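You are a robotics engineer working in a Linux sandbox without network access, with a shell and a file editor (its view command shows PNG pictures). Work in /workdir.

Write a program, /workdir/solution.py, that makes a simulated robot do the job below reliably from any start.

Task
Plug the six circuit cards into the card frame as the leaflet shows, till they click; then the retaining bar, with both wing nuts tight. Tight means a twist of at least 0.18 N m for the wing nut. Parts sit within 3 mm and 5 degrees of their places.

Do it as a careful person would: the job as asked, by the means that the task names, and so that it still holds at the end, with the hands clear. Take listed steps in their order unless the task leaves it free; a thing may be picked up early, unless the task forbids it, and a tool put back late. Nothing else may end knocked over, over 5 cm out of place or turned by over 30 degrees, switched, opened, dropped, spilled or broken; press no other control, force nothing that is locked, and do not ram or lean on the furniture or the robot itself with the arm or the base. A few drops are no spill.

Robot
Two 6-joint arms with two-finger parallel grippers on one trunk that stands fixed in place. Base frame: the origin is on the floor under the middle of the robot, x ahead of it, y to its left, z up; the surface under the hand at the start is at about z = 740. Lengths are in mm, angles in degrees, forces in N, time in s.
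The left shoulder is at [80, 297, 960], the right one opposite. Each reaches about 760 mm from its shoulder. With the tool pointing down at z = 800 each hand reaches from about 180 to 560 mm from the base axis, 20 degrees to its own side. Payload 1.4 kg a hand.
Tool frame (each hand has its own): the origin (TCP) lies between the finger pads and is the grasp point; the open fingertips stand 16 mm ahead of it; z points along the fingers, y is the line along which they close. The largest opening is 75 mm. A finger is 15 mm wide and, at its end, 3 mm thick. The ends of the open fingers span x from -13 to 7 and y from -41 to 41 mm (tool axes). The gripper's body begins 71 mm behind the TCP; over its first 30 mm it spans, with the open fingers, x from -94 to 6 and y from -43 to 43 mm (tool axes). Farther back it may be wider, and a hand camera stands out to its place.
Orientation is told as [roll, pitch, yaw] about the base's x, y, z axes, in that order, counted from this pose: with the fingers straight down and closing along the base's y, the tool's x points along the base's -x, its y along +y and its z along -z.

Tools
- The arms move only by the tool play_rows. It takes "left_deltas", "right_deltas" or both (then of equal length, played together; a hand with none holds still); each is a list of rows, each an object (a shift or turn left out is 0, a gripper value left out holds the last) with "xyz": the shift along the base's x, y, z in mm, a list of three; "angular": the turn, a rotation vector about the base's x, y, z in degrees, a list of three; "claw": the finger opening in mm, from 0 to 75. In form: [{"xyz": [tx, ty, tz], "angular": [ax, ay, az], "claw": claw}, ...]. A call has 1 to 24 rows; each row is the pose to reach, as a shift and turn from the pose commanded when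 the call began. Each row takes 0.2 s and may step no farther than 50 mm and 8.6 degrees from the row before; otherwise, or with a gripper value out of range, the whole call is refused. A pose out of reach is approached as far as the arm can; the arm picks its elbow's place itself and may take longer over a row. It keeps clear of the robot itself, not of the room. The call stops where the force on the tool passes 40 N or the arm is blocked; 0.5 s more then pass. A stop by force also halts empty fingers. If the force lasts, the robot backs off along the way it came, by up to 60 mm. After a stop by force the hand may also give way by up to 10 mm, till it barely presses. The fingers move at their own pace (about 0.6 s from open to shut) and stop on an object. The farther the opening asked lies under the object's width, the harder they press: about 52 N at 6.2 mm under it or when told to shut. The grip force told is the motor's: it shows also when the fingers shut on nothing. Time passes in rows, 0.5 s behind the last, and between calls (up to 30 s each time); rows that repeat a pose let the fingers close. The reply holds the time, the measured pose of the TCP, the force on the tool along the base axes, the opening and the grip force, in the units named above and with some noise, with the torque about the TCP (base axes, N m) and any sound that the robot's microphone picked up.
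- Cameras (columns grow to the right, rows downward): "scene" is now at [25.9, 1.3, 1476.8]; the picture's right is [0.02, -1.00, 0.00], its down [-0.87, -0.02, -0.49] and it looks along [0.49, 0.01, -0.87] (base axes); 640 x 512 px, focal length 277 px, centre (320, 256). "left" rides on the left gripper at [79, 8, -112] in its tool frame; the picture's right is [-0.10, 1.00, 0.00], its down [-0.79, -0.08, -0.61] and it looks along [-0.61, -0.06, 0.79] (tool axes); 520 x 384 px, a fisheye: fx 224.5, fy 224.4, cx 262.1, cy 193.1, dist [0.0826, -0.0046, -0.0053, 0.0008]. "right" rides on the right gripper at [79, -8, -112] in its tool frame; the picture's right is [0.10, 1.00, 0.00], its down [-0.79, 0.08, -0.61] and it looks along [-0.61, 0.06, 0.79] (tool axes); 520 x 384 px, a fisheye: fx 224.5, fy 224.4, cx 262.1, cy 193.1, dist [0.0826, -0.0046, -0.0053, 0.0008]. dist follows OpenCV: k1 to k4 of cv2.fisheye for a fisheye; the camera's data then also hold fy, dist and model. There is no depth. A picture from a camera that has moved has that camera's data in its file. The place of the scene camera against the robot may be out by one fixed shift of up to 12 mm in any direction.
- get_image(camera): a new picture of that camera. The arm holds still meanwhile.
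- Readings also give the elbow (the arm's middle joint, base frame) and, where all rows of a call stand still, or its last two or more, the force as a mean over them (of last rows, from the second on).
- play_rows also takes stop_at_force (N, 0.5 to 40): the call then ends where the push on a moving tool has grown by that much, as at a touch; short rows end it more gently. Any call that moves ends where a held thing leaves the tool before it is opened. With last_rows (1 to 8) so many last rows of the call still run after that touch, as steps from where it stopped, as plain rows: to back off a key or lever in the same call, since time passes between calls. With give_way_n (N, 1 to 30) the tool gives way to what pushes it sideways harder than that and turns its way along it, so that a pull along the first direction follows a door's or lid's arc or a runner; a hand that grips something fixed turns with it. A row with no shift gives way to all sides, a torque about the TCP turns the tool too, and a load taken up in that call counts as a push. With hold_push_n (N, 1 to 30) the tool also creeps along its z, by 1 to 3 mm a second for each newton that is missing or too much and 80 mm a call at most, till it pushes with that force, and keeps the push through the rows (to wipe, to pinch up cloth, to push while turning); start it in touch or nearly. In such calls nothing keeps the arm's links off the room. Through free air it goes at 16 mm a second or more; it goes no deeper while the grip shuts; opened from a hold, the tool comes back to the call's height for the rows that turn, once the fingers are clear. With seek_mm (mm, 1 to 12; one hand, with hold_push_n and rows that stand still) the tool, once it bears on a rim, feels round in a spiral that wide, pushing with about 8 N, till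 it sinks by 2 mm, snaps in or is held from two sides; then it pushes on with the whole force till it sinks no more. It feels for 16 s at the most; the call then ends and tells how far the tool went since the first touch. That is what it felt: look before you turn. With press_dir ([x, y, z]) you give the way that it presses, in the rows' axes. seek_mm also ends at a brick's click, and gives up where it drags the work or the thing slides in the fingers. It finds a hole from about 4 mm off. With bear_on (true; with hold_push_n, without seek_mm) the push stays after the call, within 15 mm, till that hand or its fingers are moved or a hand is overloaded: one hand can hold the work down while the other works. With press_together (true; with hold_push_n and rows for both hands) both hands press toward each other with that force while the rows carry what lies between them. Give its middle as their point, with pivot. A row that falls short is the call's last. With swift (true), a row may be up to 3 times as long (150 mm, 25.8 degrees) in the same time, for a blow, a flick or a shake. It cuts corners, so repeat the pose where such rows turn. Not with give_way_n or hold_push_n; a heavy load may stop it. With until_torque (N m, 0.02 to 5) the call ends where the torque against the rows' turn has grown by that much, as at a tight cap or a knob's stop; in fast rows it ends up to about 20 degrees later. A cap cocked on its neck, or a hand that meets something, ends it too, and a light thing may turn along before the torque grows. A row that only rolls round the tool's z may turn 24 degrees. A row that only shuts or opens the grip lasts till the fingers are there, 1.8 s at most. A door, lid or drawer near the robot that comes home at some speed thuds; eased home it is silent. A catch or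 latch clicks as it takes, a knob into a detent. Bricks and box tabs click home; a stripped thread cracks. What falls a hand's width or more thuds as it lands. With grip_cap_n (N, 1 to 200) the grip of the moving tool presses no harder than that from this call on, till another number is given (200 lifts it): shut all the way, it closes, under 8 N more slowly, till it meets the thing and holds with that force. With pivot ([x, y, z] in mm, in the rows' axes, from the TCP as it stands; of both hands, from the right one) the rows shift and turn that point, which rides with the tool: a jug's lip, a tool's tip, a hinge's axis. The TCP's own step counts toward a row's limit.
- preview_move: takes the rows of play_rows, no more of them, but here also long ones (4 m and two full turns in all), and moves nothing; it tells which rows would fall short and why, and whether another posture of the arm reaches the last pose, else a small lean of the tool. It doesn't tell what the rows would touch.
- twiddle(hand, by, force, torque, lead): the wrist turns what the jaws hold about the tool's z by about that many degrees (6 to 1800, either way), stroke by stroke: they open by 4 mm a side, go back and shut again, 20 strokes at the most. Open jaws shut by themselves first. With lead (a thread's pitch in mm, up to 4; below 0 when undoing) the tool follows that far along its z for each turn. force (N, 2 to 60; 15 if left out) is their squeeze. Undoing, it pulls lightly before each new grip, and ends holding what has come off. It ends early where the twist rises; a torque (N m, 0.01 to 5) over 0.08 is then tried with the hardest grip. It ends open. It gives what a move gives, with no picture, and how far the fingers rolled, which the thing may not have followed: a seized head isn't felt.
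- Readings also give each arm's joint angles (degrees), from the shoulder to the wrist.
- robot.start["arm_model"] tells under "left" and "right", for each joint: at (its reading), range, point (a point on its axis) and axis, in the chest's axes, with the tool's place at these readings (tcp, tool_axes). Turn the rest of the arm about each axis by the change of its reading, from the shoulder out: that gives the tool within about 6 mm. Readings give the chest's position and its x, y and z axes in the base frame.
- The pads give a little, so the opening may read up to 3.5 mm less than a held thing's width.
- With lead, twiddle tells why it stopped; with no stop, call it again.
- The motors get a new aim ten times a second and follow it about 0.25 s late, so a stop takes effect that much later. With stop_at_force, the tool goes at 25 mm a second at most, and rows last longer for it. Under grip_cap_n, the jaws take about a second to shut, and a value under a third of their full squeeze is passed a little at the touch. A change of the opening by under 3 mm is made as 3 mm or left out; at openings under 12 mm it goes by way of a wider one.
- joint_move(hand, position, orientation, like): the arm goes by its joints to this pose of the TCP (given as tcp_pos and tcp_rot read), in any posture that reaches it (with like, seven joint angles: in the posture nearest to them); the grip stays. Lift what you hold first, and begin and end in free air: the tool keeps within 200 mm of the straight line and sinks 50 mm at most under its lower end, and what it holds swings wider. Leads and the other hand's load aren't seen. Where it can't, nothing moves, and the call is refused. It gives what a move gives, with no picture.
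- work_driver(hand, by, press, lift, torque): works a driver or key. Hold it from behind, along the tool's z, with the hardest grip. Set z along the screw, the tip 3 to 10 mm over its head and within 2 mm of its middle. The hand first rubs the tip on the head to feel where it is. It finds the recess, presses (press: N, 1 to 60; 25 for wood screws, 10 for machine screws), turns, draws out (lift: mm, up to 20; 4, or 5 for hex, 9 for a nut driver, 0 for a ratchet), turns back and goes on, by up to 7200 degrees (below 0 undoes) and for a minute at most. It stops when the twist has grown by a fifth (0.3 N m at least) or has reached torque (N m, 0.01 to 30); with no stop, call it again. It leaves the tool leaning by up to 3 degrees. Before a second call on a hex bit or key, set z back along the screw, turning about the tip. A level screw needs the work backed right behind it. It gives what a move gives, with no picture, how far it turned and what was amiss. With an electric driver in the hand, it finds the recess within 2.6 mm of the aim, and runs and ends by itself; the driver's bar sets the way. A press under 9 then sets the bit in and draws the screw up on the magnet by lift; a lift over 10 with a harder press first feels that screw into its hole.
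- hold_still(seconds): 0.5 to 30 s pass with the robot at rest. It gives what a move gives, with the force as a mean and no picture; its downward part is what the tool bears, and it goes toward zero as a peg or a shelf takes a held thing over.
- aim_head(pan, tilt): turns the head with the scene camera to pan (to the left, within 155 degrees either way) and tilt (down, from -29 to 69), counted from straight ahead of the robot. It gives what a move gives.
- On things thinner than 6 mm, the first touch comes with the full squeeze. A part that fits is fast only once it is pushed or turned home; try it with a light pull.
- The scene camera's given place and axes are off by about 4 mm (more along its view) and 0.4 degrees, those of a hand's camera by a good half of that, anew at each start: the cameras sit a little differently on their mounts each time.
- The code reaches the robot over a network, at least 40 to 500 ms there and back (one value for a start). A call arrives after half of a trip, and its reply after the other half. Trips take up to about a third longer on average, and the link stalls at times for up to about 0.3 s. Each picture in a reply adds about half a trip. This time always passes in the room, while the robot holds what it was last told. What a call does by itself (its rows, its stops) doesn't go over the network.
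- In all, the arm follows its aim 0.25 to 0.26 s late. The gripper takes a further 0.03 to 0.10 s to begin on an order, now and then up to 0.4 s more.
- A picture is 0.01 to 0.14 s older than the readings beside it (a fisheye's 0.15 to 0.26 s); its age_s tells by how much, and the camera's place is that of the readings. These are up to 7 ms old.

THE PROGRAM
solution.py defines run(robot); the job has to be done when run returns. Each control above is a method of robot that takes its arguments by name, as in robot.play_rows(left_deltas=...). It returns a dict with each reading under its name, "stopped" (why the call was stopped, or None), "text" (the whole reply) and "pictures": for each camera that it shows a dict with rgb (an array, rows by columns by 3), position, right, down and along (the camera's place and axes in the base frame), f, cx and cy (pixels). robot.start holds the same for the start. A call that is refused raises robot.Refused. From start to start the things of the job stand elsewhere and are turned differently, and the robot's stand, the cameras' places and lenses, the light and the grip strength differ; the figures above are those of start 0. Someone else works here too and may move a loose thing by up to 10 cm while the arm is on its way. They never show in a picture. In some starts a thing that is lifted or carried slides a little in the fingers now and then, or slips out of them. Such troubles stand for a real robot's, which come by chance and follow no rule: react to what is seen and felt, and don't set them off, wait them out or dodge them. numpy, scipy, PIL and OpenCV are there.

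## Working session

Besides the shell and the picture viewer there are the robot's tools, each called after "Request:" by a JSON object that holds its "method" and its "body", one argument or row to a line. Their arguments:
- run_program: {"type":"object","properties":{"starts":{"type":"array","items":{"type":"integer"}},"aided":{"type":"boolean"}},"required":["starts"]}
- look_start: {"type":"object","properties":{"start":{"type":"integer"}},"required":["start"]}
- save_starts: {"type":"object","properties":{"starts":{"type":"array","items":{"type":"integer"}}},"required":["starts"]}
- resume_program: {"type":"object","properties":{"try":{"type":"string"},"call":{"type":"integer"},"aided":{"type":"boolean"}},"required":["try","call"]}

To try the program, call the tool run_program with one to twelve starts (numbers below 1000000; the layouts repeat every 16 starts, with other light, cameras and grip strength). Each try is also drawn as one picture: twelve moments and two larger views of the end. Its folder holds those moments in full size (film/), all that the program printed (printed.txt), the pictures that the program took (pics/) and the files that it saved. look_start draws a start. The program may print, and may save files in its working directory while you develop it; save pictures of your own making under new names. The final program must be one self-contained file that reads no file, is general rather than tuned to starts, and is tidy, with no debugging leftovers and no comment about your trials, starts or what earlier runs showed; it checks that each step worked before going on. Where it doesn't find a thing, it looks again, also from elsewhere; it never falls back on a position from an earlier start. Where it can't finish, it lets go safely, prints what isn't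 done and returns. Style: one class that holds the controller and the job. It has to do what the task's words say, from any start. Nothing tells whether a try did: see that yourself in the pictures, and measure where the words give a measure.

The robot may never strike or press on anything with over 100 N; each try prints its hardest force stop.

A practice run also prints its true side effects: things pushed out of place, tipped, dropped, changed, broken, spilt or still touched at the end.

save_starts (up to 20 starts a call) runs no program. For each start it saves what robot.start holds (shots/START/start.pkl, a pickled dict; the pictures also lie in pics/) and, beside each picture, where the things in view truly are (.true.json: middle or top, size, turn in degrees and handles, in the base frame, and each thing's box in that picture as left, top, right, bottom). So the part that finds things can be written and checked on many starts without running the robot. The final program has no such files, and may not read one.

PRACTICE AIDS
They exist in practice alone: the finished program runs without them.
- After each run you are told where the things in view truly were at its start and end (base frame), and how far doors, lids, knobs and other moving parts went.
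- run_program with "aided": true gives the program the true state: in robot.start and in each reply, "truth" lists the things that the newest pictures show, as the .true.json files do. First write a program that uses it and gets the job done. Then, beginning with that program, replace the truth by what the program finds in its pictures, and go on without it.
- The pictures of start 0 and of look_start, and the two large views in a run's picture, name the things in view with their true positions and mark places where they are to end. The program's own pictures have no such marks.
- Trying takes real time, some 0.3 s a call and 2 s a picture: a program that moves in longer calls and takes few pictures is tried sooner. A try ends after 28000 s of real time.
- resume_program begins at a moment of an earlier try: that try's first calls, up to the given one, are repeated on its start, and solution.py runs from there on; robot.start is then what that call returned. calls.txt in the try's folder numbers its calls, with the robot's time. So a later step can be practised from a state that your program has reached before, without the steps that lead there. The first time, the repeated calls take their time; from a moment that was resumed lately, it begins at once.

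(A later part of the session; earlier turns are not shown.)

```bash
cd /workdir && cat src/00_head.py src/04_const.py src/05_const.py src/10_geom.py src/15_kin.py
```

```text
"""Plugs six circuit cards into the card frame, lays the retaining bar on and tightens the wing nuts.

The arms are soft and their readings are off, so every step is steered by fitting solid models
of the things to the hand cameras' pictures. Poses are 4 x 4 matrices in millimetres; angles
are in degrees.
"""
from itertools import product
from types import SimpleNamespace as Bag

import cv2
import numpy as np
from numpy.linalg import norm
from scipy.ndimage import median_filter
from scipy.optimize import linear_sum_assignment
from scipy.spatial.transform import Rotation

# The robot.
SIDE = {'left': 1, 'right': -1}
DOWN = np.diag([-1.0, 1.0, -1.0])
FINGERTIP, WRIST = 15.1, (-44, 0, -166.3)
HAND_CORNERS = np.array([(x, s * y, z) for s in (-1, 1) for x, y, z in (
    (0, 37.5, 0), (0, 54, -52), (88, 2, -125), (-38, 45, -38), (-89, 53, -58))])
JOINT_LOW = np.array([-146.0, -86.0, 22.0, -86.0, 10.0, -116.0])
JOINT_HIGH = np.array([170.0, 116.0, 170.0, 86.0, 170.0, 116.0])
JOINT_STIFFNESS = np.array([80.0, 80.0, 80.0, 10.0, 10.0, 10.0])   # N m per radian
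JOINT_FRICTION = np.array([0.29, 0.76, 0.43, 0.39, 0.45, 0.35])    # degrees that a joint trails
JOINT_DROOP = np.array([0.0, 0.12, 0.08, 0.0, 0.0, 0.0])
JOINT_BACKLASH = np.array([0.15, 0.0, 0.0, 0.0, 0.05, 0.05])
JOINT_SAG = np.array([0.0, 0.09, 0.16, 0.5, 0.1, 0.0])             # degrees per N m
JOINT_PLAY = np.array([0.15, 0.12, 0.15, 0.18, 0.18, 0.15])

# Where each arm's errors and each large thing's place lie in the filter's state.
STATE = {'left': np.arange(24), 'right': np.arange(24, 48), 'frame': np.arange(48, 51),
         'card board': np.arange(51, 54), 'clamp board': np.arange(54, 57)}
LANDMARKS = ('frame', 'card board', 'clamp board')

# Red, green, blue as a lit top face shows them, and how far off that may be.
COLOURS = {
    'unknown': (128, 115, 100, 150), 'mat': (125, 112, 105, 35), 'wood': (235, 180, 112, 35),
    'table': (195, 130, 85, 45),
    'strip': (205, 152, 98, 40), 'steel': (160, 147, 130, 110), 'plate': (175, 160, 135, 80),
    'panel': (170, 45, 32, 35), 'board': (170, 112, 62, 30), 'socket': (85, 125, 75, 25),
    'guide': (48, 38, 34, 22), 'hole': (20, 20, 15, 25), 'finger': (60, 50, 46, 30),
    'card': (225, 148, 70, 35), 'yellow': (250, 200, 50, 35),
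    'blue': (85, 115, 190, 30), 'red': (225, 55, 45, 35), 'white': (250, 240, 220, 35),
    'green': (65, 165, 70, 35), 'black': (70, 60, 58, 45)}

# The leaflet: the handles' colours from slot 1 to slot 6.
LEAFLET = ('yellow', 'blue', 'red', 'white', 'green', 'black')

# The things, each measured from the middle of its foot.
TABLE, BOARD_TOP = 740.0, 10.0
SLOTS = (-90.0, -54.0, -18.0, 18.0, 54.0, 90.0)
STUDS = (-118.0, 118.0)
SOCKET_TOP, GUIDE_TOP, POST_TOP, STUD_TOP = 38.7, 76.2, 109.9, 127.0
CARD_HOME, CARD_TAB, CARD_SHOULDER = 29.8, 8.0, 65.8
CARD_OPENING, BAR_OPENING = 66, 36
HOLDERS = tuple(product((50.0, 0.0, -50.0), (-90.0, 30.0)))
BAR_THICKNESS = 7.0
NUT_MIDDLE, NUT_WINGS, NUT_OPENING = (0.0, 0.0, 9.0), (0.0, 0.0, 12.0), 46
TURNS = np.arange(-120, 121, 10)   # headings tried at a stud, from the arm's own bearing
TIGHT = 0.26   # N m over the twist of a nut that runs freely
NUTS = ('first wing nut', 'second wing nut')
NUT_LOOSE, NUT_SEAT, PITCH = STUD_TOP - 5.3, POST_TOP + BAR_THICKNESS, 0.8
# ------------------------------------------------------------------ poses

def rot_x(deg):
    c, s = np.cos(np.radians(deg)), np.sin(np.radians(deg))
    return np.array([[1, 0, 0], [0, c, -s], [0, s, c]])


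def rot_y(deg):
    c, s = np.cos(np.radians(deg)), np.sin(np.radians(deg))
    return np.array([[c, 0, s], [0, 1, 0], [-s, 0, c]])


def rot_z(deg):
    c, s = np.cos(np.radians(deg)), np.sin(np.radians(deg))
    return np.array([[c, -s, 0], [s, c, 0], [0, 0, 1]])


def rot_vec(degrees):
    return cv2.Rodrigues(np.radians(np.asarray(degrees, float)))[0]


def vec_of(rotation):
    return Rotation.from_matrix(rotation).as_rotvec(degrees=True)


def pose(place=(0, 0, 0), rotation=np.eye(3)):
    result = np.eye(4)
    result[:3, :3], result[:3, 3] = rotation, place
    return result


def flat(x, y, z, yaw=0.0):
    return pose((x, y, z), rot_z(yaw))


def inv(a):
    return pose(-a[:3, :3].T @ a[:3, 3], a[:3, :3].T)


def carry(a, points):
    return np.asarray(points, float) @ a[:3, :3].T + a[:3, 3]


def nudge(step):
    """The pose for a shift (mm) and a rotation vector (degrees)."""
    return pose(step[:3], rot_vec(step[3:]))


def step_of(a):
    return np.r_[a[:3, 3], vec_of(a[:3, :3])]


def yaw_of(a):
    return np.degrees(np.arctan2(a[1, 0] - a[0, 1], a[0, 0] + a[1, 1]))


def wrap(deg, period=360.0):
    return (deg + period / 2) % period - period / 2


def unit(v):
    return v / np.maximum(norm(v, axis=-1, keepdims=True), 1e-9)


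# ------------------------------------------------------------------ the arms

def arm_pose(hand, joints):
    """The tool's pose for the six joint angles."""
    s = SIDE[hand]
    base, shoulder, elbow, pitch, swing, roll = joints
    turn = rot_z(-s * base)
    place = np.array([60.0, 300.0 * s, 960.0]) + turn @ (20, 0, 0)
    for joint, link in ((rot_y(shoulder), (0, 0, 264)), (rot_y(elbow - 90), (245, 0, 60)),
                        (rot_y(pitch - 90), (0, 0, -74)),
                        (rot_x(s * (swing - 90)) @ rot_z(s * roll), WRIST)):
        turn = turn @ joint
        place = place + turn @ link
    return pose(place, turn @ DOWN)


def arm_joints(hand, tool):
    """The joint angles for a tool pose, elbow up; beyond reach the arm comes out straight."""
    s = SIDE[hand]
    wrist = carry(tool, WRIST) - (60, 300 * s, 960)
    bearing = np.degrees(np.arctan2(wrist[1], wrist[0]))
    m = rot_z(-bearing) @ tool[:3, :3] @ DOWN
    lean = np.arctan2(m[0, 2], m[2, 2])
    out = np.hypot(wrist[0], wrist[1]) - 20 + 74 * np.sin(lean)
    up = wrist[2] + 74 * np.cos(lean)
    upper, fore = 264.0, np.hypot(245, 60)
    fold = np.arccos(np.clip((out ** 2 + up ** 2 - upper ** 2 - fore ** 2) / (2 * upper * fore), -1, 1))
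    shoulder = np.arctan2(out, up) - np.arctan2(fore * np.sin(fold), upper + fore * np.cos(fold))
    elbow = fold + np.arctan2(60, 245)
    joints = np.degrees([0, shoulder, elbow, lean + np.pi - shoulder - elbow,
                         np.pi / 2 - s * np.arcsin(np.clip(m[1, 2], -1, 1)),
                         s * np.arctan2(m[1, 0], m[1, 1])])
    joints[0] = -s * bearing
    return joints


def room_left(hand, tool):
    """Degrees to the nearest joint limit, or their worth to the trunk; below zero is out of reach."""
    joints = arm_joints(hand, tool)
    x, y, z = carry(tool, HAND_CORNERS).T
    trunk = np.minimum(np.max([x - 175, z - 880, np.abs(y) - 443], 0), np.hypot(x - 54, np.abs(y) - 300) - 84)
    return min((joints - JOINT_LOW).min(), (JOINT_HIGH - joints).min(), trunk.min() / 2)


def arm_jacobian(hand, joints):
    """Shift (mm) and turn (degrees) of the tool, in base axes, per degree of each joint."""
    here = arm_pose(hand, joints)
    moved = [arm_pose(hand, joints + 0.01 * axis) for axis in np.eye(6)]
    return np.array([np.r_[m[:3, 3] - here[:3, 3], vec_of(m[:3, :3] @ here[:3, :3].T)]
                     for m in moved]).T / 0.01


def aim(place, yaw, lean=0.0):
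    """A tool pose: fingers down, leaning forward by `lean`, then turned to `yaw`."""
    return pose(place, rot_z(yaw) @ rot_y(-lean) @ DOWN)



def weight_torques(hand, joints):
    """Roughly what the arm's own weight asks of each joint, in N m."""
    def energy(angles):
        elbow = rot_y(angles[1]) @ (0, 0, 264)
        wrist = elbow + rot_y(angles[1] + angles[2] - 90) @ (245, 0, 60)
        gripper = carry(arm_pose(hand, angles), (-35, 0, -110))
        return 9.81e-3 * (1.2 * elbow[2] + 0.95 * wrist[2] + 0.95 * gripper[2])

    here = energy(joints)
    return np.array([here - energy(joints + 0.01 * axis) for axis in np.eye(6)]) / np.radians(0.01)


def yielding(hand, joints, force):
    """How far the joints' aims must lead for the tool to exert a force (N, base axes)."""
    lever = np.degrees(arm_jacobian(hand, joints)[:3]) / 1000
    return np.degrees(lever.T @ force / JOINT_STIFFNESS)


def spread_about(axes, spread):
    """The covariance of a pose that is this unsure (mm, degrees) along and about some axes in it."""
    turn = axes[:3, :3]
    lever = np.block([[turn, np.radians(np.cross(axes[:3, 3], turn.T)).T], [np.zeros((3, 3)), turn]])
    return lever @ np.diag(np.square(spread)) @ lever.T


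def shifted(a, shift):
    return pose(a[:3, 3] + shift, a[:3, :3])


def raised(a, height):
    return shifted(a, (0, 0, height))


def turned(a, degrees, pivot):
    """A pose turned by a rotation vector about a point."""
    return pose(pivot) @ pose(rotation=rot_vec(degrees)) @ pose(-np.asarray(pivot)) @ a


def between(a, b, share):
    turn = rot_vec(share * vec_of(b[:3, :3] @ a[:3, :3].T))
    return pose(a[:3, 3] + share * (b[:3, 3] - a[:3, 3]), turn @ a[:3, :3])


def gap(a, b):
    """Distance and angle between two poses."""
    return norm(b[:3, 3] - a[:3, 3]), norm(vec_of(b[:3, :3] @ a[:3, :3].T))


def parking(hand):
    """A pose out of the other arm's way and out of the head camera's view of the bench."""
    return aim((200, 480 * SIDE[hand], 1000), 40 * SIDE[hand])


def bearing_of(hand, place):
    return np.degrees(np.arctan2(place[1] - 300 * SIDE[hand], place[0] - 60))


def range_of(hand, place):
    return np.hypot(place[..., 0] - 60, place[..., 1] - 300 * SIDE[hand])
```

```bash
cd /workdir && cat src/20_vision.py src/25_search.py
```

```text
# ------------------------------------------------------------------ solid models

def loft(bottom, top, colour, smooth=False):
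    """The convex solid between two polygons; a smooth one shows only its outline."""
    bottom, top = np.asarray(bottom, float), np.asarray(top, float)
    middle = np.vstack([bottom, top]).mean(0)
    n = len(bottom)

    def plane(corners):
        normal = np.linalg.svd(corners - corners.mean(0))[2][2]
        normal = normal * np.sign(normal @ (corners.mean(0) - middle))
        return np.r_[normal, normal @ corners.mean(0)]

    planes = [plane(np.array([bottom[i], bottom[(i + 1) % n], top[(i + 1) % n], top[i]]))
              for i in range(n)] + [plane(bottom), plane(top)]
    edges = []
    for i in range(n):
        j = (i + 1) % n
        edges += [(bottom[i], bottom[j], i, n, False), (top[i], top[j], i, n + 1, False),
                  (bottom[j], top[j], i, j, smooth)]
    return Bag(corners=np.vstack([bottom, top]), planes=np.array(planes), edges=edges,
               colour=colour)


def prism(outline, z0, z1, colour, smooth=False):
    return loft([(*p, z0) for p in outline], [(*p, z1) for p in outline], colour, smooth)


def box(xs, ys, zs, colour):
    return prism([(xs[i], ys[j]) for i, j in ((0, 0), (1, 0), (1, 1), (0, 1))], *zs, colour)


def ring(x, y, z, radius, sides=14, turn=0.0):
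    angles = np.radians(turn + 360.0 * np.arange(sides) / sides)
    return [(x + radius * np.cos(a), y + radius * np.sin(a), z) for a in angles]


def rod(x, y, zs, radius, colour, top_radius=None):
    return loft(ring(x, y, zs[0], radius), ring(x, y, zs[1], top_radius or radius), colour, True)


def blind(solid):
    """The same solid as a mere backdrop or occluder: its own edges are not fitted."""
    return Bag(**{**vars(solid), 'edges': []})


def placed(solids, where):
    """The solids, carried to a pose."""
    result = []
    for solid in solids:
        normals = solid.planes[:, :3] @ where[:3, :3].T
        result.append(Bag(
            corners=carry(where, solid.corners), colour=solid.colour,
            planes=np.c_[normals, solid.planes[:, 3] + normals @ where[:3, 3]],
            edges=[(carry(where, a), carry(where, b), *rest) for a, b, *rest in solid.edges]))
    return result


def model_of(solids, spacing=3.0):
    """Solids with points strung along their edges, ready for fitting."""
    points, tangents, sides, outline = [], [], [], []
    for solid in solids:
        for a, b, one, other, outline_only in solid.edges:
            count = max(1, int(round(norm(b - a) / spacing)))
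            points += [a + (b - a) * (k + 0.5) / count for k in range(count)]
            tangents += [unit(b - a)] * count
            sides += [solid.planes[[one, other], :3]] * count
            outline += [outline_only] * count
    centres = np.array([(s.corners.min(0) + s.corners.max(0)) / 2 for s in solids])
    return Bag(solids=solids, points=np.array(points), tangents=np.array(tangents),
               sides=np.array(sides), outline=np.array(outline), centres=centres,
               radii=np.array([norm(s.corners - c, axis=1).max()
                               for s, c in zip(solids, centres)]))


def cast(model, eye, rays):
    """Distance, solid and face normal of the first thing that each unit ray meets."""
    distance = np.full(len(rays), np.inf)
    which = np.full(len(rays), -1)
    normal = np.zeros((len(rays), 3))
    offsets = model.centres - eye
    near = (offsets ** 2).sum(1) - np.maximum(rays @ offsets.T, 0) ** 2 < model.radii ** 2
    for index in np.flatnonzero(near.any(0)):
        planes = model.solids[index].planes
        rows = np.flatnonzero(near[:, index])
        slope = rays[rows] @ planes[:, :3].T
        slope[np.abs(slope) < 1e-9] = 1e-9
        reach = (planes[:, 3] - planes[:, :3] @ eye) / slope
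        entries = np.where(slope < 0, reach, -np.inf)
        enter = entries.max(1)
        hit = ((enter < np.where(slope > 0, reach, np.inf).min(1)) & (enter > 0)
               & (enter < distance[rows]))
        distance[rows[hit]], which[rows[hit]] = enter[hit], index
        normal[rows[hit]] = planes[entries[hit].argmax(1), :3]
    return distance, which, normal


def paint(model, eye, rays):
    """The colour expected along each ray, how far it may be trusted, and the solid seen."""
    _, which, normal = cast(model, eye, rays)
    table = np.array([COLOURS[s.colour] for s in model.solids] + [COLOURS['unknown']], float)
    shade = np.where(which < 0, 1.0, 0.62 + 0.38 * np.clip(normal[:, 2], 0, 1))
    return table[which, :3] * shade[:, None], table[which, 3] * shade, which


# ------------------------------------------------------------------ pictures

def view_of(picture):
    """A picture with its lens and its camera's pose as read."""
    axes = np.c_[picture['right'], picture['down'], picture['along']]
    image = np.asarray(picture['rgb'], np.float32)
    view = Bag(raw=image, image=image, focal=np.array([picture['f'], picture.get('fy', picture['f'])]),
               centre=np.array([picture['cx'], picture['cy']]) - 0.5, dist=picture.get('dist'),
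               pose=pose(picture['position'], Rotation.from_matrix(axes).as_matrix()),
               free=np.zeros(image.shape[:2], np.float32))
    view.free[3:-3, 3:-3] = 1
    if view.dist is not None:
        rows, columns = np.indices(image.shape[:2])
        view.free[np.hypot(columns - view.centre[0], rows - view.centre[1]) > 252] = 0
    return view


def bend(view, angle):
    return angle * np.polyval([*view.dist[::-1], 1.0], angle ** 2)


def project(view, points):
    """Pixels of points given in the camera's frame."""
    if view.dist is None:
        return points[..., :2] / np.maximum(points[..., 2:], 1e-3) * view.focal + view.centre
    aside = np.maximum(norm(points[..., :2], axis=-1, keepdims=True), 1e-9)
    radius = bend(view, np.minimum(np.arctan2(aside, points[..., 2:]), 1.5))
    return points[..., :2] / aside * radius * view.focal + view.centre


def rays_of(view, pixels):
    """Unit rays through pixels, in the camera's frame."""
    plane = (np.asarray(pixels, float) - view.centre) / view.focal
    if view.dist is None:
        return unit(np.concatenate([plane, np.ones_like(plane[..., :1])], -1))
    angles = np.linspace(0, 1.5, 300)
    angle = np.interp(norm(plane, axis=-1, keepdims=True), bend(view, angles), angles)
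    return np.concatenate([unit(plane) * np.sin(angle), np.cos(angle)], -1)


def sample(image, pixels, mode=cv2.INTER_LINEAR):
    """Image values at an (n, m, 2) array of pixels."""
    return cv2.remap(image, np.ascontiguousarray(pixels, np.float32), None, mode)


def visible_edges(view, model, seen):
    """Edge points that show when the model has the pose `seen` in the camera's frame."""
    eye = inv(seen)[:3, 3]
    facing = np.einsum('nkd,nd->nk', model.sides, eye - model.points) > 0
    index = np.flatnonzero(np.where(model.outline, facing[:, 0] != facing[:, 1], facing.any(1)))
    pixels = project(view, carry(seen, model.points[index]))
    index = index[sample(view.free, pixels[None])[0] > 0.99] if len(index) else index
    offsets = model.points[index] - eye
    index = index[cast(model, eye, unit(offsets))[0] > norm(offsets, axis=1) - 0.35]
    points = model.points[index]
    pixels = project(view, carry(seen, points))
    along = project(view, carry(seen, points + 0.1 * model.tangents[index])) - pixels
    scale = view.focal[0] / norm(points - eye, axis=1)
    keep = norm(along, axis=1) > 0.025 * scale
    along = unit(along[keep])
    return index[keep], pixels[keep], np.c_[-along[:, 1], along[:, 0]]


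def edge_evidence(view, model, seen, span):
    """For each visible edge point, how much the picture looks like that edge along its normal."""
    index, pixels, normals = visible_edges(view, model, seen)
    if len(index) < 4:
        return None
    back = inv(seen)
    (lo, lo_doubt, _), (hi, hi_doubt, _) = (
        paint(model, back[:3, 3], rays_of(view, pixels + s * normals) @ back[:3, :3].T)
        for s in (-0.9, 0.9))
    contrast = hi - lo
    strength = norm(contrast, axis=1)
    doubt = np.maximum(lo_doubt, hi_doubt)
    signed = strength > doubt
    offsets = np.arange(-span - 1, span + 1.01, 0.5)
    grid = pixels[:, None] + offsets[:, None] * normals[:, None]
    along = np.c_[normals[:, 1], -normals[:, 0]][:, None]
    profile = sum(sample(view.image, grid + s * along, cv2.INTER_CUBIC) for s in (-0.8, 0, 0.8)) / 3
    slope = profile[:, 2:] - profile[:, :-2]
    response = np.where(signed[:, None], np.einsum('nkc,nc->nk', slope, unit(contrast)),
                        norm(slope, axis=2))
    response = np.maximum(response, 0) * (sample(view.free, grid)[:, 1:-1] > 0.99)
    left, mid, right = response[:, :-2], response[:, 1:-1], response[:, 2:]
    peak = (mid > left) & (mid >= right)
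    place = offsets[2:-2] + 0.25 * (left - right) / np.minimum(left - 2 * mid + right, -1e-6)
    score = np.where(peak, mid ** 2 / (mid ** 2 + 22.0 ** 2), 0)
    best = np.argsort(-score, axis=1)[:, :5]
    weight = np.where(signed, np.clip(strength / 70, 0.3, 1), 0.5)
    keep = (strength > 8) | (doubt > 60)
    return Bag(index=index[keep], points=model.points[index[keep]], pixels=pixels[keep],
               normals=normals[keep], weight=weight[keep],
               place=np.take_along_axis(np.clip(place, -span, span), best, 1)[keep],
               score=np.take_along_axis(score, best, 1)[keep])


def edge_terms(view, evidence, seen, blur):
    """Jacobian, residuals and weights of the edge points for a small move in the model's frame."""
    def offset(shift):
        pixels = project(view, carry(seen, evidence.points + shift))
        return ((pixels - evidence.pixels) * evidence.normals).sum(1)

    now = offset(0.0)
    gradient = np.stack([(offset(0.05 * axis) - now) / 0.05 for axis in np.eye(3)], 1)
    jacobian = np.c_[gradient, np.radians(np.cross(evidence.points, gradient))]
    miss = evidence.place - now[:, None]
    belief = evidence.score * np.exp(-0.5 * (miss / blur) ** 2)
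    total = belief.sum(1) + 1e-9
    support = total / (total + 0.15)
    return jacobian, (belief * miss).sum(1) / total, evidence.weight * support


def fit_edges(views, model, start, spread, spans=(10, 5, 3), prior=None):
    """Refine a model's pose in one or more views.

    `views` pairs each view with the pose that leads from the frame of `start` to its
    camera. `spread` tells how far (mm, degrees, in the model's frame) the pose may lie
    from `prior`. The result's quality is the share of edge points found where they belong.
    """
    prior = start if prior is None else prior
    spread = np.asarray(spread, float)
    stiffness = np.diag(spread ** -2.0) if spread.ndim == 1 else np.linalg.inv(spread)
    found = Bag(pose=start, quality=0.0, count=0, spread=np.linalg.inv(stiffness))
    for span in spans:
        evidence = [(view, to_camera, edge_evidence(view, model, to_camera @ found.pose, span))
                    for view, to_camera in views]
        evidence = [e for e in evidence if e[2] is not None and len(e[2].index) > 3]
        if not evidence:
            return Bag(**{**vars(found), 'quality': 0.0})
        for blur in np.geomspace(0.55 * span, max(0.2 * span, 0.7), 6):
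            terms = [edge_terms(view, e, to_camera @ found.pose, blur)
                     for view, to_camera, e in evidence]
            jacobian, miss, weight = (np.concatenate(part) for part in zip(*terms))
            weighted = jacobian.T * weight / max(blur, 1.0) ** 2
            normal = weighted @ jacobian + stiffness
            pull = weighted @ miss - stiffness @ step_of(inv(prior) @ found.pose)
            found.pose = found.pose @ nudge(np.linalg.solve(normal, pull))
        found.quality = weight.sum() / sum(e.weight.sum() for _, _, e in evidence)
        found.count, found.spread = len(weight), np.linalg.inv(normal)
    return found


def plan_view(view, camera, middle, half, pitch):
    """The picture laid out on a level plane round `middle`: colours, validity and plane points."""
    ticks = np.arange(-round(half / pitch), round(half / pitch) + 1) * pitch
    points = np.stack(np.broadcast_arrays(ticks[:, None], ticks[None, :], 0.0), -1) + middle
    pixels = project(view, carry(inv(camera), points))
    coarse = pitch * view.focal[0] / norm(camera[:3, 3] - middle)
    image = cv2.GaussianBlur(view.image, (0, 0), max(0.45 * coarse, 0.3))
    return sample(image, pixels), (sample(view.free, pixels) > 0.99).astype(np.float32), points


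def opponent(colours):
    """Brightness and two stressed colour differences, which shading alters little."""
    r, g, b = np.moveaxis(np.log(colours + 12.0), -1, 0)
    return np.stack([(r + g + b) / 3, 2.5 * (r - g), 1.5 * (g - b)], -1).astype(np.float32)


def match(view, camera, model, guess, height, size, reach, turns, pitch):
    """Correlate the model's looks with the picture over level shifts and turns about the vertical.

    `size` is the template's radius on the plane `height` above the guess. Returns
    (score, pose) for each turn, best first.
    """
    middle = guess[:3, 3] + (0, 0, height)
    image, valid, points = plan_view(view, camera, middle, size + reach, pitch)
    image = opponent(image) * valid[..., None]
    rim = round((size + reach) / pitch) - round(size / pitch)
    inner = points[rim:len(points) - rim, rim:len(points) - rim]
    results = []

    def slide(big, small):
        return cv2.matchTemplate(big, np.ascontiguousarray(small, np.float32), cv2.TM_CCORR)

    for turn in turns:
        trial = pose(guess[:3, 3], rot_z(turn) @ guess[:3, :3])
        eye = carry(inv(trial), camera[:3, 3])
        colour, doubt, which = paint(model, eye, unit(carry(inv(trial), inner.reshape(-1, 3)) - eye))
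        mask = ((which >= 0) * np.minimum(1, (45 / doubt) ** 2)).reshape(inner.shape[:2])
        looks = opponent(cv2.GaussianBlur(colour.reshape(inner.shape), (0, 0), 0.6))
        count = np.maximum(slide(valid, mask), 1e-3)
        cross, image_power = slide(image, looks * mask[..., None]), slide((image ** 2).sum(2), mask)
        looks_power = slide(valid, (looks ** 2).sum(2) * mask)
        for c in range(3):
            image_sum = slide(np.ascontiguousarray(image[..., c]), mask)
            looks_sum = slide(valid, looks[..., c] * mask)
            cross -= image_sum * looks_sum / count
            image_power -= image_sum ** 2 / count
            looks_power -= looks_sum ** 2 / count
        share = count / max(mask.sum(), 1e-3)
        score = cross / np.sqrt(np.maximum(image_power * looks_power, 1e-3 * count ** 2))
        score *= np.clip(share / 0.7, 0, 1) ** 0.5
        i, j = np.unravel_index(score.argmax(), score.shape)
        results.append((float(score[i, j]), pose(((i - rim) * pitch, (j - rim) * pitch, 0)) @ trial))
    return sorted(results, key=lambda result: -result[0])


def colours_at(view, model, seen, points):
    """The colours of those points of a model that show in the picture."""
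    points = np.asarray(points, float)
    eye = inv(seen)[:3, 3]
    pixels = project(view, carry(seen, points))[None]
    shows = ((cast(model, eye, unit(points - eye))[0] > norm(points - eye, axis=1) - 0.6)
             & (sample(view.free, pixels)[0] > 0.99))
    return sample(view.image, pixels)[0][shows]


def edge_maps(image, free):
    """How much each pixel looks like a short edge, for eight directions of the edge's normal."""
    down, across = np.gradient(np.log(cv2.GaussianBlur(image, (0, 0), 0.8) + 15), axis=(0, 1))
    maps, straight = [], 0
    for angle in np.arange(24) * np.pi / 24:
        c, s = np.cos(angle), np.sin(angle)
        slope = norm(c * across + s * down, axis=2) - 0.7 * norm(c * down - s * across, axis=2)
        slope = np.maximum(slope, 0).astype(np.float32)
        maps.append(slope ** 2 / (slope ** 2 + 0.06 ** 2))
        end = np.round((-13 * s, 13 * c)).astype(int)
        line = cv2.line(np.zeros((27, 27), np.uint8), 13 - end, 13 + end, 1)
        straight = np.maximum(straight, cv2.morphologyEx(maps[-1], cv2.MORPH_OPEN, line))
    return np.maximum(np.array(maps[::3]) - 0.8 * cv2.dilate(straight, np.ones((2, 2))), 0) * free


def directions(normals):
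    return np.round(np.arctan2(normals[:, 1], normals[:, 0]) * 8 / np.pi).astype(int) % 8


def silhouette(view, model, seen):
    """Pixels and normals of the edges that part a model from what lies behind it."""
    _, pixels, normals = visible_edges(view, model, seen)
    inside = [cast(model, inv(seen)[:3, 3], rays_of(view, pixels + side * normals) @ seen[:3, :3])[1] >= 0
              for side in (-0.8, 0.8)]
    return pixels[inside[0] != inside[1]], normals[inside[0] != inside[1]]


def likely_places(view, camera, model, rests, middle, half):
    """Places on a level plane where a small thing's outline shows, as (score, point), best first."""
    colours, valid, points = plan_view(view, camera, middle, half, 1.0)
    maps = [cv2.GaussianBlur(m, (0, 0), 0.8) for m in edge_maps(colours, cv2.erode(valid, np.ones((5, 5))))]
    above = Bag(focal=np.array([1e3, 1e3]), centre=np.array([24.0, 24.0]), dist=None,
                free=np.ones((49, 49), np.float32))
    from_above = pose((0, 0, 1e3), np.array([[0, 1, 0], [1, 0, 0], [0, 0, -1]]))
    score = 0
    for rest in rests:
        pixels, normals = silhouette(above, model, from_above @ rest)
        kernels = np.zeros((8, 49, 49), np.float32)
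        np.add.at(kernels, (directions(normals), *np.round(pixels.T[::-1]).astype(int)), 1 / len(pixels))
        score = np.maximum(score, sum(cv2.filter2D(m, -1, k) for m, k in zip(maps, kernels)))
    peaks = (score == cv2.dilate(score, np.ones((31, 31)))) & (score > 0.05)
    return sorted(zip(score[peaks].tolist(), points[peaks]), key=lambda place: -place[0])


def outline_scores(view, maps, model, camera, where, shifts):
    """How well the picture shows a model's outline, for each of some small shifts of it."""
    pixels, normals = silhouette(view, model, inv(camera) @ where)
    middle = carry(where, model.points.mean(0))
    moves = project(view, carry(inv(camera), middle + shifts)) - project(view, carry(inv(camera), middle))
    columns, rows = np.round(pixels + moves[:, None]).astype(int).T
    found = maps[directions(normals)[:, None], rows.clip(0, maps.shape[1] - 1), columns.clip(0, maps.shape[2] - 1)]
    return found.sum(0) / (len(pixels) + 12)


def best_rest(views, model, rests, spot):
    """Which of some resting poses near a spot the pictures show: its score and its fit."""
    maps = [edge_maps(view.image, view.free) for view, _ in views]
    shifts = np.array(list(product(range(-14, 15), range(-14, 15), [0])), float)
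    trials = []
    for rest in rests:
        scores = [outline_scores(view, m, model, camera, shifted(rest, spot), shifts).reshape(29, 29)
                  for (view, camera), m in zip(views, maps)]
        total = np.mean([score + cv2.dilate(score, np.ones((3, 3))) for score in scores], 0) / 2
        trials.append((total.max(), shifted(rest, spot + shifts[total.argmax()])))
    fits = []
    for score, where in sorted(trials, key=lambda trial: -trial[0])[:6]:
        spread = spread_about(inv(where) @ pose(carry(where, model.points.mean(0))), [5, 5, 1, 4, 4, 10])
        fits.append((score, fit_edges([(view, inv(camera)) for view, camera in views], model, where,
                                      spread, (3, 3, 2))))
    return max(fits, key=lambda fit: 2 * fit[0] + fit[1].quality)
```

```bash
cd /workdir && cat src/30_models.py src/35_room.py src/50_core.py
```

```text
# ------------------------------------------------------------------ the things

def finger_solids(hand, opening):
    """Both fingers in the tool's frame."""
    solids = []
    for side in (-1, 1):
        short = (side == 1) == (hand == 'left')
        sections = [(15.1, 5.9, -4.5, 0.0, 2.8), (-14.1, 7.6, -29.3, 0.4, 6.7),
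                    (-50.9, 7.4, -52.5, 1.6, 22.3) if short else (-56.8, 7.9, -62.0, 0.8, 24.2),
                    (-68.0, 7.9, -70.0, 1.6, 23.5)]
        rings = [[(x, side * (opening / 2 + y), z)
                  for x, y in ((near, inner), (near, outer), (far, outer), (far, inner))]
                 for z, near, far, inner, outer in sections]
        solids += [loft(a, b, 'finger') for a, b in zip(rings, rings[1:])]
    return solids


def hide(view, solids, seen, margin=3):
    """Mark what the solids cover in the picture as not to be used."""
    covered = np.zeros(view.free.shape, np.uint8)
    for solid in solids:
        steps = np.linspace(0, 1, 6)[:, None]
        points = np.vstack([a + (b - a) * steps for a, b, *_ in solid.edges])
        outline = cv2.convexHull(np.round(project(view, carry(seen, points))).astype(np.int32))
        cv2.fillConvexPoly(covered, outline, 1)
    view.free[cv2.dilate(covered, np.ones((2 * margin + 1,) * 2, np.uint8)) > 0] = 0


def gripper_body(opening):
    reach = max(opening / 2 + 27, 47)
    return [box((-90, 12), (-reach, reach), (-80, -66), 'finger'),
            box((-90, 8), (-47, 47), (-105, -75), 'finger'),
            box((-80, -5), (-36, 36), (-190, -100), 'finger')]


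def frame_solids():
    """The card frame: x runs from slot 1 to slot 6, the red panel faces -y."""
    def level(xs, ys, z):
        return [(xs[i], ys[j], z) for i, j in ((0, 0), (1, 0), (1, 1), (0, 1))]

    solids = [blind(box((-150, 150), (-85, 85), (-1, 0), 'mat')),
              box((-127.2, 127.2), (-60.6, 60.5), (4, 27.6), 'plate'),
              box((-126.5, 126.5), (-61.4, -60.6), (4.5, 27), 'panel'),
              box((-107.8, 107.8), (-55.9, 55.9), (27.6, 30.7), 'board')]
    for x in SLOTS:
        solids += [box((x - 5, x + 5), (-34, 34), (30.7, 38.7), 'socket'),
                   box((x - 1.44, x + 1.44), (-34.2, 16.6), (38.6, 38.72), 'hole')]
        for s in (-1, 1):
            ys = (34 * s, 43 * s)
            solids += [box((x - 4.87, x + 4.87), ys, (30.7, 69.9), 'guide'),
                       loft(level((x - 4.6, x + 4.6), (39.5 * s, 43 * s), 69.9),
                            level((x - 4.6, x + 4.6), (42.8 * s, 43 * s), 73.2), 'guide')]
            solids += [loft(level((x + 1.2 * t, x + 4.87 * t), ys, 69.9),
                            level((x + 4 * t, x + 4.87 * t), ys, GUIDE_TOP), 'guide') for t in (-1, 1)]
    for x in STUDS:
        solids += [loft(ring(x, 0, 27.6, 6, 6), ring(x, 0, POST_TOP, 6, 6), 'steel'),
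                   rod(x, 0, (POST_TOP, STUD_TOP - 2), 2.4, 'steel'),
                   rod(x, 0, (STUD_TOP - 2, STUD_TOP), 2.4, 'steel', 1.4)]
    return solids


def card_solids(colour):
    """A card: its parts face +x, its contact tab lies toward -y."""
    return [box((-0.8, 0.8), (-38, 38), (CARD_TAB, CARD_SHOULDER), 'card'),
            box((-0.8, 0.8), (-31.7, 15.9), (0, CARD_TAB), 'card'),
            box((-5.8, 5.9), (-25.8, 25.8), (CARD_SHOULDER, 77.8), colour)]


def studded(colours):
    """The share of a card's face that its blue parts take up; a middling one if little shows."""
    if len(colours) < 60:
        return 0.05
    blueness = np.log((np.array(colours)[:, 2] + 8) / (np.array(colours)[:, 0] + 8))
    return np.mean(blueness > np.percentile(blueness, 25) + 0.6)


def board_solids(mat_ends):
    return [blind(box((-110, mat_ends), (-170, 185), (-1, 0), 'mat')),
            box((-85, 85), (-155, 155), (0, BOARD_TOP), 'wood')]


def card_board_solids():
    return board_solids(110) + [
        box((x + 1.5 * s, x + 9 * s), (y - 33, y + 33), (BOARD_TOP, 25.7), 'strip')
        for x, y in HOLDERS for s in (-1, 1)]


def clamp_board_solids():
    return (board_solids(-10) + [blind(box((50, 130), (-170, 185), (-1, 0), 'table'))]
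            + [box((-65, -5.2), (y - 4.8, y + 4.8), (BOARD_TOP, 22), 'strip') for y in (-90, 90)]
            + [rod(40, y, (BOARD_TOP, 18.3), 1.8, 'strip') for y in (-80, 20)])


def bar_solids():
    half = [(128, 7), (126, 9), (-126, 9), (-128, 7)]
    return ([prism(half + [(x, -y) for x, y in half[::-1]], 0, BAR_THICKNESS, 'steel')]
            + [rod(x, 0, (BAR_THICKNESS - 0.1, BAR_THICKNESS + 0.02), 2.95, 'hole') for x in STUDS])


def nut_solids():
    """A wing nut: z runs along its thread, x along its wings."""
    wing = ((6, 1.6), (15.9, 6.9), (15.5, 17.4), (11.9, 19), (8.7, 18.2), (5.4, 9.6))
    return ([rod(0, 0, (0, 9.3), 6.4, 'steel'), rod(0, 0, (-0.02, 9.32), 2.85, 'hole')]
            + [loft(*([(s * x, y, z) for x, z in wing] for y in (-2, 2)), 'steel') for s in (-1, 1)])


def resting(solids, rotation):
    """The pose in which a turned thing rests on the level plane z = 0, centred over the origin."""
    corners = np.vstack([solid.corners for solid in solids])
    middle = rotation @ (corners.min(0) + corners.max(0)) / 2
    return pose((-middle[0], -middle[1], -(corners @ rotation[2]).min()), rotation)


def nut_rests():
    """The ways in which a nut may lie or stand on the table or a board, or lean on its edge."""
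    solids = nut_solids()
    ways = [(tilt, 0, height) for tilt in (90, 115, 0) for height in (0, BOARD_TOP)]
    return [raised(resting(solids, rot_z(yaw) @ rot_x(tilt) @ rot_z(roll)), height)
            for tilt, roll, height in ways + [(74, -22, 0), (74, 22, 0), (66, 0, 0)]
            for yaw in range(0, 360 if tilt else 180, 15)]


def tilt_of(a):
    return np.degrees(np.arccos(np.clip(a[2, 2], -1, 1)))


def squared(held, axis):
    """A part's pose in the tool's frame once the jaws have centred it and lined up one of its axes."""
    across = held[:3, axis] * np.sign(held[1, axis])
    held = turned(held, np.degrees(np.cross(across, (0, 1, 0))), (0, 0, 10))
    return shifted(held, (0, -held[1, 3], 0))


def lean_for(grip, tilt):
    """The lean of the tool at which a nut held by `grip` comes nearest to a tilt: (miss, lean)."""
    held = squared(inv(grip), 0)
    return min((abs(tilt_of(aim((0, 0, 0), 0, lean) @ held) - tilt), lean) for lean in range(-35, 46, 5))


def pinch(point, yaw, lean, depth):
    """A grip on a point, in its thing's frame, with the fingertips reaching `depth` below it."""
    along = FINGERTIP - (depth - 5.2 * abs(np.sin(np.radians(lean)))) / np.cos(np.radians(lean))
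    return aim(point, yaw, lean) @ pose((-0.3, 0, -along))


# ------------------------------------------------------------------ room to move

def block(where, xs, ys, zs):
    """An obstacle: the way into its own frame, and its half sizes."""
    low, high = np.sort([xs, ys, zs]).T
    return inv(where @ pose((low + high) / 2)), (high - low) / 2


def blocks_of(solids, where):
    return [block(where, *np.c_[s.corners.min(0) - (1, 1, 0), s.corners.max(0) + (1, 1, 0)])
            for s in solids if s.edges and s.colour != 'hole']


def skin(solids, spacing):
    """Points along the edges of solids."""
    return np.vstack([np.linspace(a, b, int(norm(b - a) / spacing) + 2)[:-1]
                      for solid in solids for a, b, *_ in solid.edges])


def gripper_skin(hand, opening):
    reach = max(opening / 2 + 24, 43)
    body = [box((-94, 6), (-reach, reach), (-101, -71), 'finger'),
            box((-80, -8), (-20, 20), (-230, -71), 'finger'),
            box((-62, -26), (-36, 36), (-230, -71), 'finger'),
            box((-70, -18), (-30, 30), (-72, -71), 'finger'),
            box((-10, 75), (-12, 12), (-150, -125), 'finger')]
    camera = placed([box((-16, 16), (-17, 17), (-28, 3), 'finger')],
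                    pose((79, 8 * SIDE[hand], -112), rot_y(-37.7)))
    return np.vstack([skin(finger_solids(hand, opening), 5) + (0, 0, 0.9), skin(body + camera, 12)])


def distance(points, where, blocks):
    """The least distance to any obstacle from points that are carried to a pose."""
    into = np.array([b[0] for b in blocks]) @ where
    halves = np.array([b[1] for b in blocks])
    near = norm(np.maximum(np.abs(into[:, :3, 3]) - halves, 0), axis=1) < norm(points, axis=1).max() + 30
    if not near.any():
        return 30.0
    beyond = np.abs(into[near, :3, :3] @ points.T + into[near, :3, 3:]) - halves[near, :, None]
    deepest = beyond.max(1).min()
    return deepest if deepest < 0 else np.sqrt((np.maximum(beyond, 0) ** 2).sum(1).min())


WRIST_SKIN = skin([box((-35, 98), (-34, 34), (-34, top), 'finger') for top in (34, 100)]
                  + [box((-35, 98), (-12, 12), (-36, 12), 'finger')], 14)


def clearance(hand, points, tool, blocks):
    """The least distance to any obstacle from the wrist and from points that ride with the tool."""
    base, *bends = arm_joints(hand, tool)[:4]
    wrist = pose(carry(tool, WRIST), rot_z(-SIDE[hand] * base) @ rot_y(sum(bends) - 180))
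    return min(distance(points, tool, blocks), distance(WRIST_SKIN, wrist, blocks) - 4)

class CardFrameJob:
    """The controller of both arms, what it knows of the bench, and the job itself."""

    def __init__(self, robot):
        self.robot = robot
        self.random = np.random.default_rng(0)
        self.state, self.doubt = np.zeros(57), np.eye(57) * 1e4
        self.arms = {hand: Bag(lead=np.zeros(6), trim=np.zeros(6), adrift=False) for hand in SIDE}
        self.note(robot.start)
        spread = np.r_[[1.5] * 6, 0.4 * JOINT_SAG + 0.01, JOINT_PLAY, [0.4] * 3, [0.25] * 3]
        for hand, arm in self.arms.items():
            self.state[STATE[hand][6:12]] = JOINT_SAG
            self.doubt[STATE[hand], STATE[hand]] = spread ** 2
            arm.command, arm.looked_at = arm.read, arm.joints
            arm.mount = self.camera_mount(hand, view_of(robot.start['pictures'][hand]))
            arm.goal = self.tool(hand)
        self.bodies = {'frame': frame_solids(), 'card board': card_board_solids(),
                       'clamp board': clamp_board_solids()}
        self.parts = {colour: Bag(solids=card_solids('unknown'), on='card board', plain=False,
                                  pose=flat(x, y, BOARD_TOP), spacing=2.0, least_quality=0.55,
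                                  at_rest=[0.7, 1.5, 0.2, 0.2, 1, 0.5], axis=1, width=51.6,
                                  leeway=(1.5, 1.2))
                      for colour, (x, y) in zip(LEAFLET, HOLDERS)}
        self.parts['bar'] = Bag(solids=bar_solids(), on='clamp board', plain=False,
                                pose=flat(-35, 0, 22, 90), spacing=1.5, least_quality=0.45,
                                at_rest=[2, 2, 0.2, 0.2, 0.1, 1], axis=1, width=18.0,
                                leeway=(1.8, 1.2))
        self.walls, self.busy, self.setbacks = [], None, 0

    # -------------------------------------------------------------- readings

    def call(self, name, **arguments):
        reply = getattr(self.robot, name)(**arguments)
        self.note(reply)
        return reply

    def note(self, reply):
        for hand, arm in self.arms.items():
            if hand + '_tcp_pos' in reply:
                turn = Rotation.from_euler('xyz', reply[hand + '_tcp_rot'], degrees=True)
                arm.read = pose(reply[hand + '_tcp_pos'], turn.as_matrix() @ DOWN)
                arm.joints = arm_joints(hand, arm.read)
                arm.opening, arm.torque = reply[hand + '_gripper_width'], reply[hand + '_torque']

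    def camera_mount(self, hand, view):
        """Where a hand's camera truly sits, told by the fingers in its picture."""
        arm = self.arms[hand]
        backdrop = blind(box((-400, 300), (-400, 400), (150, 151), 'mat'))
        fingers = model_of([backdrop] + finger_solids(hand, arm.opening), 1.5)
        view.free[245:] = 0
        given = inv(arm.read) @ view.pose
        found = fit_edges([(view, inv(given))], fingers, np.eye(4), [2.3] * 3 + [0.25] * 3)
        return inv(found.pose) @ given

    def play_kept(self, hand, joints):
        """How much of the play seen at the last look still holds at these joint angles."""
        return np.exp(-((joints - self.arms[hand].looked_at) / 12) ** 2)

    def bias(self, hand, joints):
        """True joint angles less those that the motors read."""
        offset, sag, play, _ = self.state[STATE[hand]].reshape(4, 6)
        return (offset + sag * weight_torques(hand, joints) + play * self.play_kept(hand, joints)
                - JOINT_BACKLASH * self.arms[hand].lead)

    def tool(self, hand):
        """The best guess at where the tool truly is."""
        joints = self.arms[hand].joints
        return arm_pose(hand, joints + self.bias(hand, joints))

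    def mount(self, hand):
        return nudge(self.state[STATE[hand][18:]]) @ self.arms[hand].mount

    def where(self, name):
        """The pose of a hand, a large thing or a part, in the base frame."""
        if name in SIDE:
            return self.tool(name)
        if name in LANDMARKS:
            x, y, yaw = self.state[STATE[name]]
            return flat(x, y, TABLE, yaw)
        if name == 'table':
            return pose((0, 0, TABLE))
        return self.where(self.parts[name].on) @ self.parts[name].pose

    def attach(self, name, support, where=None):
        """From now on the part rides with `support`."""
        where = self.where(name) if where is None else where
        self.parts[name].on, self.parts[name].pose = support, inv(self.where(support)) @ where

    def riders(self, support):
        return {name: part for name, part in self.parts.items() if part.on == support}

    def load_of(self, support, but=None):
        """The solids of the parts that ride with `support`, in its frame."""
        return [solid for name, part in self.riders(support).items() if name != but
                for solid in placed(part.solids, part.pose)]

    # -------------------------------------------------------------- seeing

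    def unsettle(self, name, mm, degrees):
        """Allow that a large thing has moved by about this much."""
        self.doubt[STATE[name], STATE[name]] += np.square([mm, mm, degrees])

    def relocate(self, name, where):
        index = STATE[name]
        self.state[index] = *where[:2, 3], yaw_of(where)
        self.doubt[index, :] = self.doubt[:, index] = 0
        self.unsettle(name, 8, 3)

    def model(self, name):
        """A large thing with what it bears; shiny loose parts serve as occluders only."""
        solids = list(self.bodies[name])
        for part in self.riders(name).values():
            solids += [s if part.plain else blind(s) for s in placed(part.solids, part.pose)]
        return model_of(solids)

    def look(self, hand):
        """Take a picture with a hand's camera and learn from the large things in it."""
        arm = self.arms[hand]
        view = view_of(self.call('get_image', camera=hand)['pictures'][hand])
        view.hand, view.sighted = hand, set()
        self.screen(view)

        play, kept = STATE[hand][12:18], self.play_kept(hand, arm.joints)
        self.state[play] *= kept
        self.doubt[play, :] *= kept[:, None]
        self.doubt[:, play] *= kept
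        self.doubt[play, play] += JOINT_PLAY ** 2 * (1.5 - kept ** 2)
        arm.looked_at = arm.joints
        for name in sorted(LANDMARKS, key=lambda n: norm(self.where(n)[:2, 3] - arm.read[:2, 3])):
            self.unsettle(name, 0.2, 0.05)
            self.sight(view, name)
        return view

    def screen(self, view):
        """Mask the gripper's body; `view.beyond` also masks the fingers and what they hold."""
        hand = view.hand
        opening, seen = self.arms[hand].opening, inv(self.mount(hand))
        hide(view, gripper_body(opening), seen)
        view.beyond = Bag(**{**vars(view), 'free': view.free.copy()})
        hide(view.beyond, finger_solids(hand, opening), seen, 2)
        hide(view.beyond, self.load_of(hand), seen, 4)

    def camera(self, view):
        return self.tool(view.hand) @ self.mount(view.hand)

    def expected(self, view, name):
        """How a large thing should appear, and how that changes with the filter's state."""
        hand, joints = view.hand, self.arms[view.hand].joints
        where, tool = self.where(name), self.tool(hand)

        def into_thing(origin, axes):
            to_thing = where[:3, :3].T
            lever = np.radians(np.cross(axes.T, where[:3, 3] - origin)).T
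            return np.block([[to_thing @ axes, to_thing @ lever], [np.zeros((3, 3)), to_thing @ axes]])

        by_joint = -into_thing(tool[:3, 3], np.eye(3)) @ arm_jacobian(hand, joints)
        jacobian = np.zeros((6, len(self.state)))
        jacobian[:, STATE[hand]] = np.hstack([by_joint, by_joint * weight_torques(hand, joints),
                                              by_joint, -into_thing(tool[:3, 3], tool[:3, :3])])
        jacobian[:, STATE[name]] = into_thing(where[:3, 3], np.eye(3))[:, [0, 1, 5]]
        return inv(self.camera(view)) @ where, jacobian

    def sight(self, view, name):
        """Fit a large thing near where it is expected and correct the filter by it."""
        seen, jacobian = self.expected(view, name)
        if norm(seen[:3, 3]) > 520:
            return False
        model = self.model(name)
        spread = jacobian @ self.doubt @ jacobian.T
        loose = 4 * spread + np.diag([1.0] * 3 + [0.1] * 3)
        if np.trace(spread[:3, :3]) > 40:
            seen_at = self.scan(view, name, model, 30, (-4, -2, 0, 2, 4))
            found = fit_edges([(view.beyond, np.eye(4))], model, seen_at, loose, prior=seen)
        else:
            found = fit_edges([(view.beyond, np.eye(4))], model, seen, loose, (8, 4, 3))
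        miss = step_of(inv(seen) @ found.pose)
        noise = 5 * found.spread + np.diag([0.01] * 3 + [0.001] * 3)
        self.trace('sight', name, found, miss, miss @ np.linalg.solve(spread + noise, miss))
        if found.count < 120 or found.quality < 0.55:
            return False
        if miss @ np.linalg.solve(spread + noise, miss) > 40:
            self.unsettle(name, 4, 1.5)
            spread = jacobian @ self.doubt @ jacobian.T
            if miss @ np.linalg.solve(spread + noise, miss) > 90:
                return False
        gain = self.doubt @ jacobian.T @ np.linalg.inv(spread + noise)
        self.state += gain @ miss
        self.doubt -= gain @ jacobian @ self.doubt
        self.doubt = (self.doubt + self.doubt.T) / 2
        view.sighted.add(name)
        return True

    def scan(self, view, name, model, reach, turns):
        """The best match for a large thing within `reach` of its place, in the camera's frame."""
        camera = self.camera(view)
        best = match(view.beyond, camera, model, self.where(name), 25, 160, reach, turns, 3.0)[0]
        return inv(camera) @ best[1]

    def whim(self):
        """A random extra cost after setbacks, so that another way gets its turn."""
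        return self.random.uniform(0, 1.5 * self.setbacks)

    def trace(self, *things):
        pass

    def refit(self, view, name, spread, spans=(8, 4, 3), nudges=()):
        """Fit a part in a picture, from its believed pose and from nudged ones.

        The pose found is in the frame of what bears the part.
        """
        part, where = self.parts[name], self.where(name)
        around = placed(finger_solids(view.hand, self.arms[view.hand].opening + 1),
                        inv(where) @ self.tool(view.hand))
        for other in (*LANDMARKS, view.hand):
            if norm(self.where(other)[:2, 3] - where[:2, 3]) < 260:
                around += placed(self.bodies.get(other, []) + self.load_of(other, but=name),
                                 inv(where) @ self.where(other))
        model = model_of(part.solids + [blind(solid) for solid in around], part.spacing)
        views = [(view, inv(self.camera(view)) @ self.where(part.on))]
        found = max((fit_edges(views, model, part.pose @ step, spread, spans, part.pose)
                     for step in (np.eye(4), *nudges)), key=lambda fit: fit.quality)
        self.trace('refit', name, found, step_of(inv(part.pose) @ found.pose))
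        return found
```

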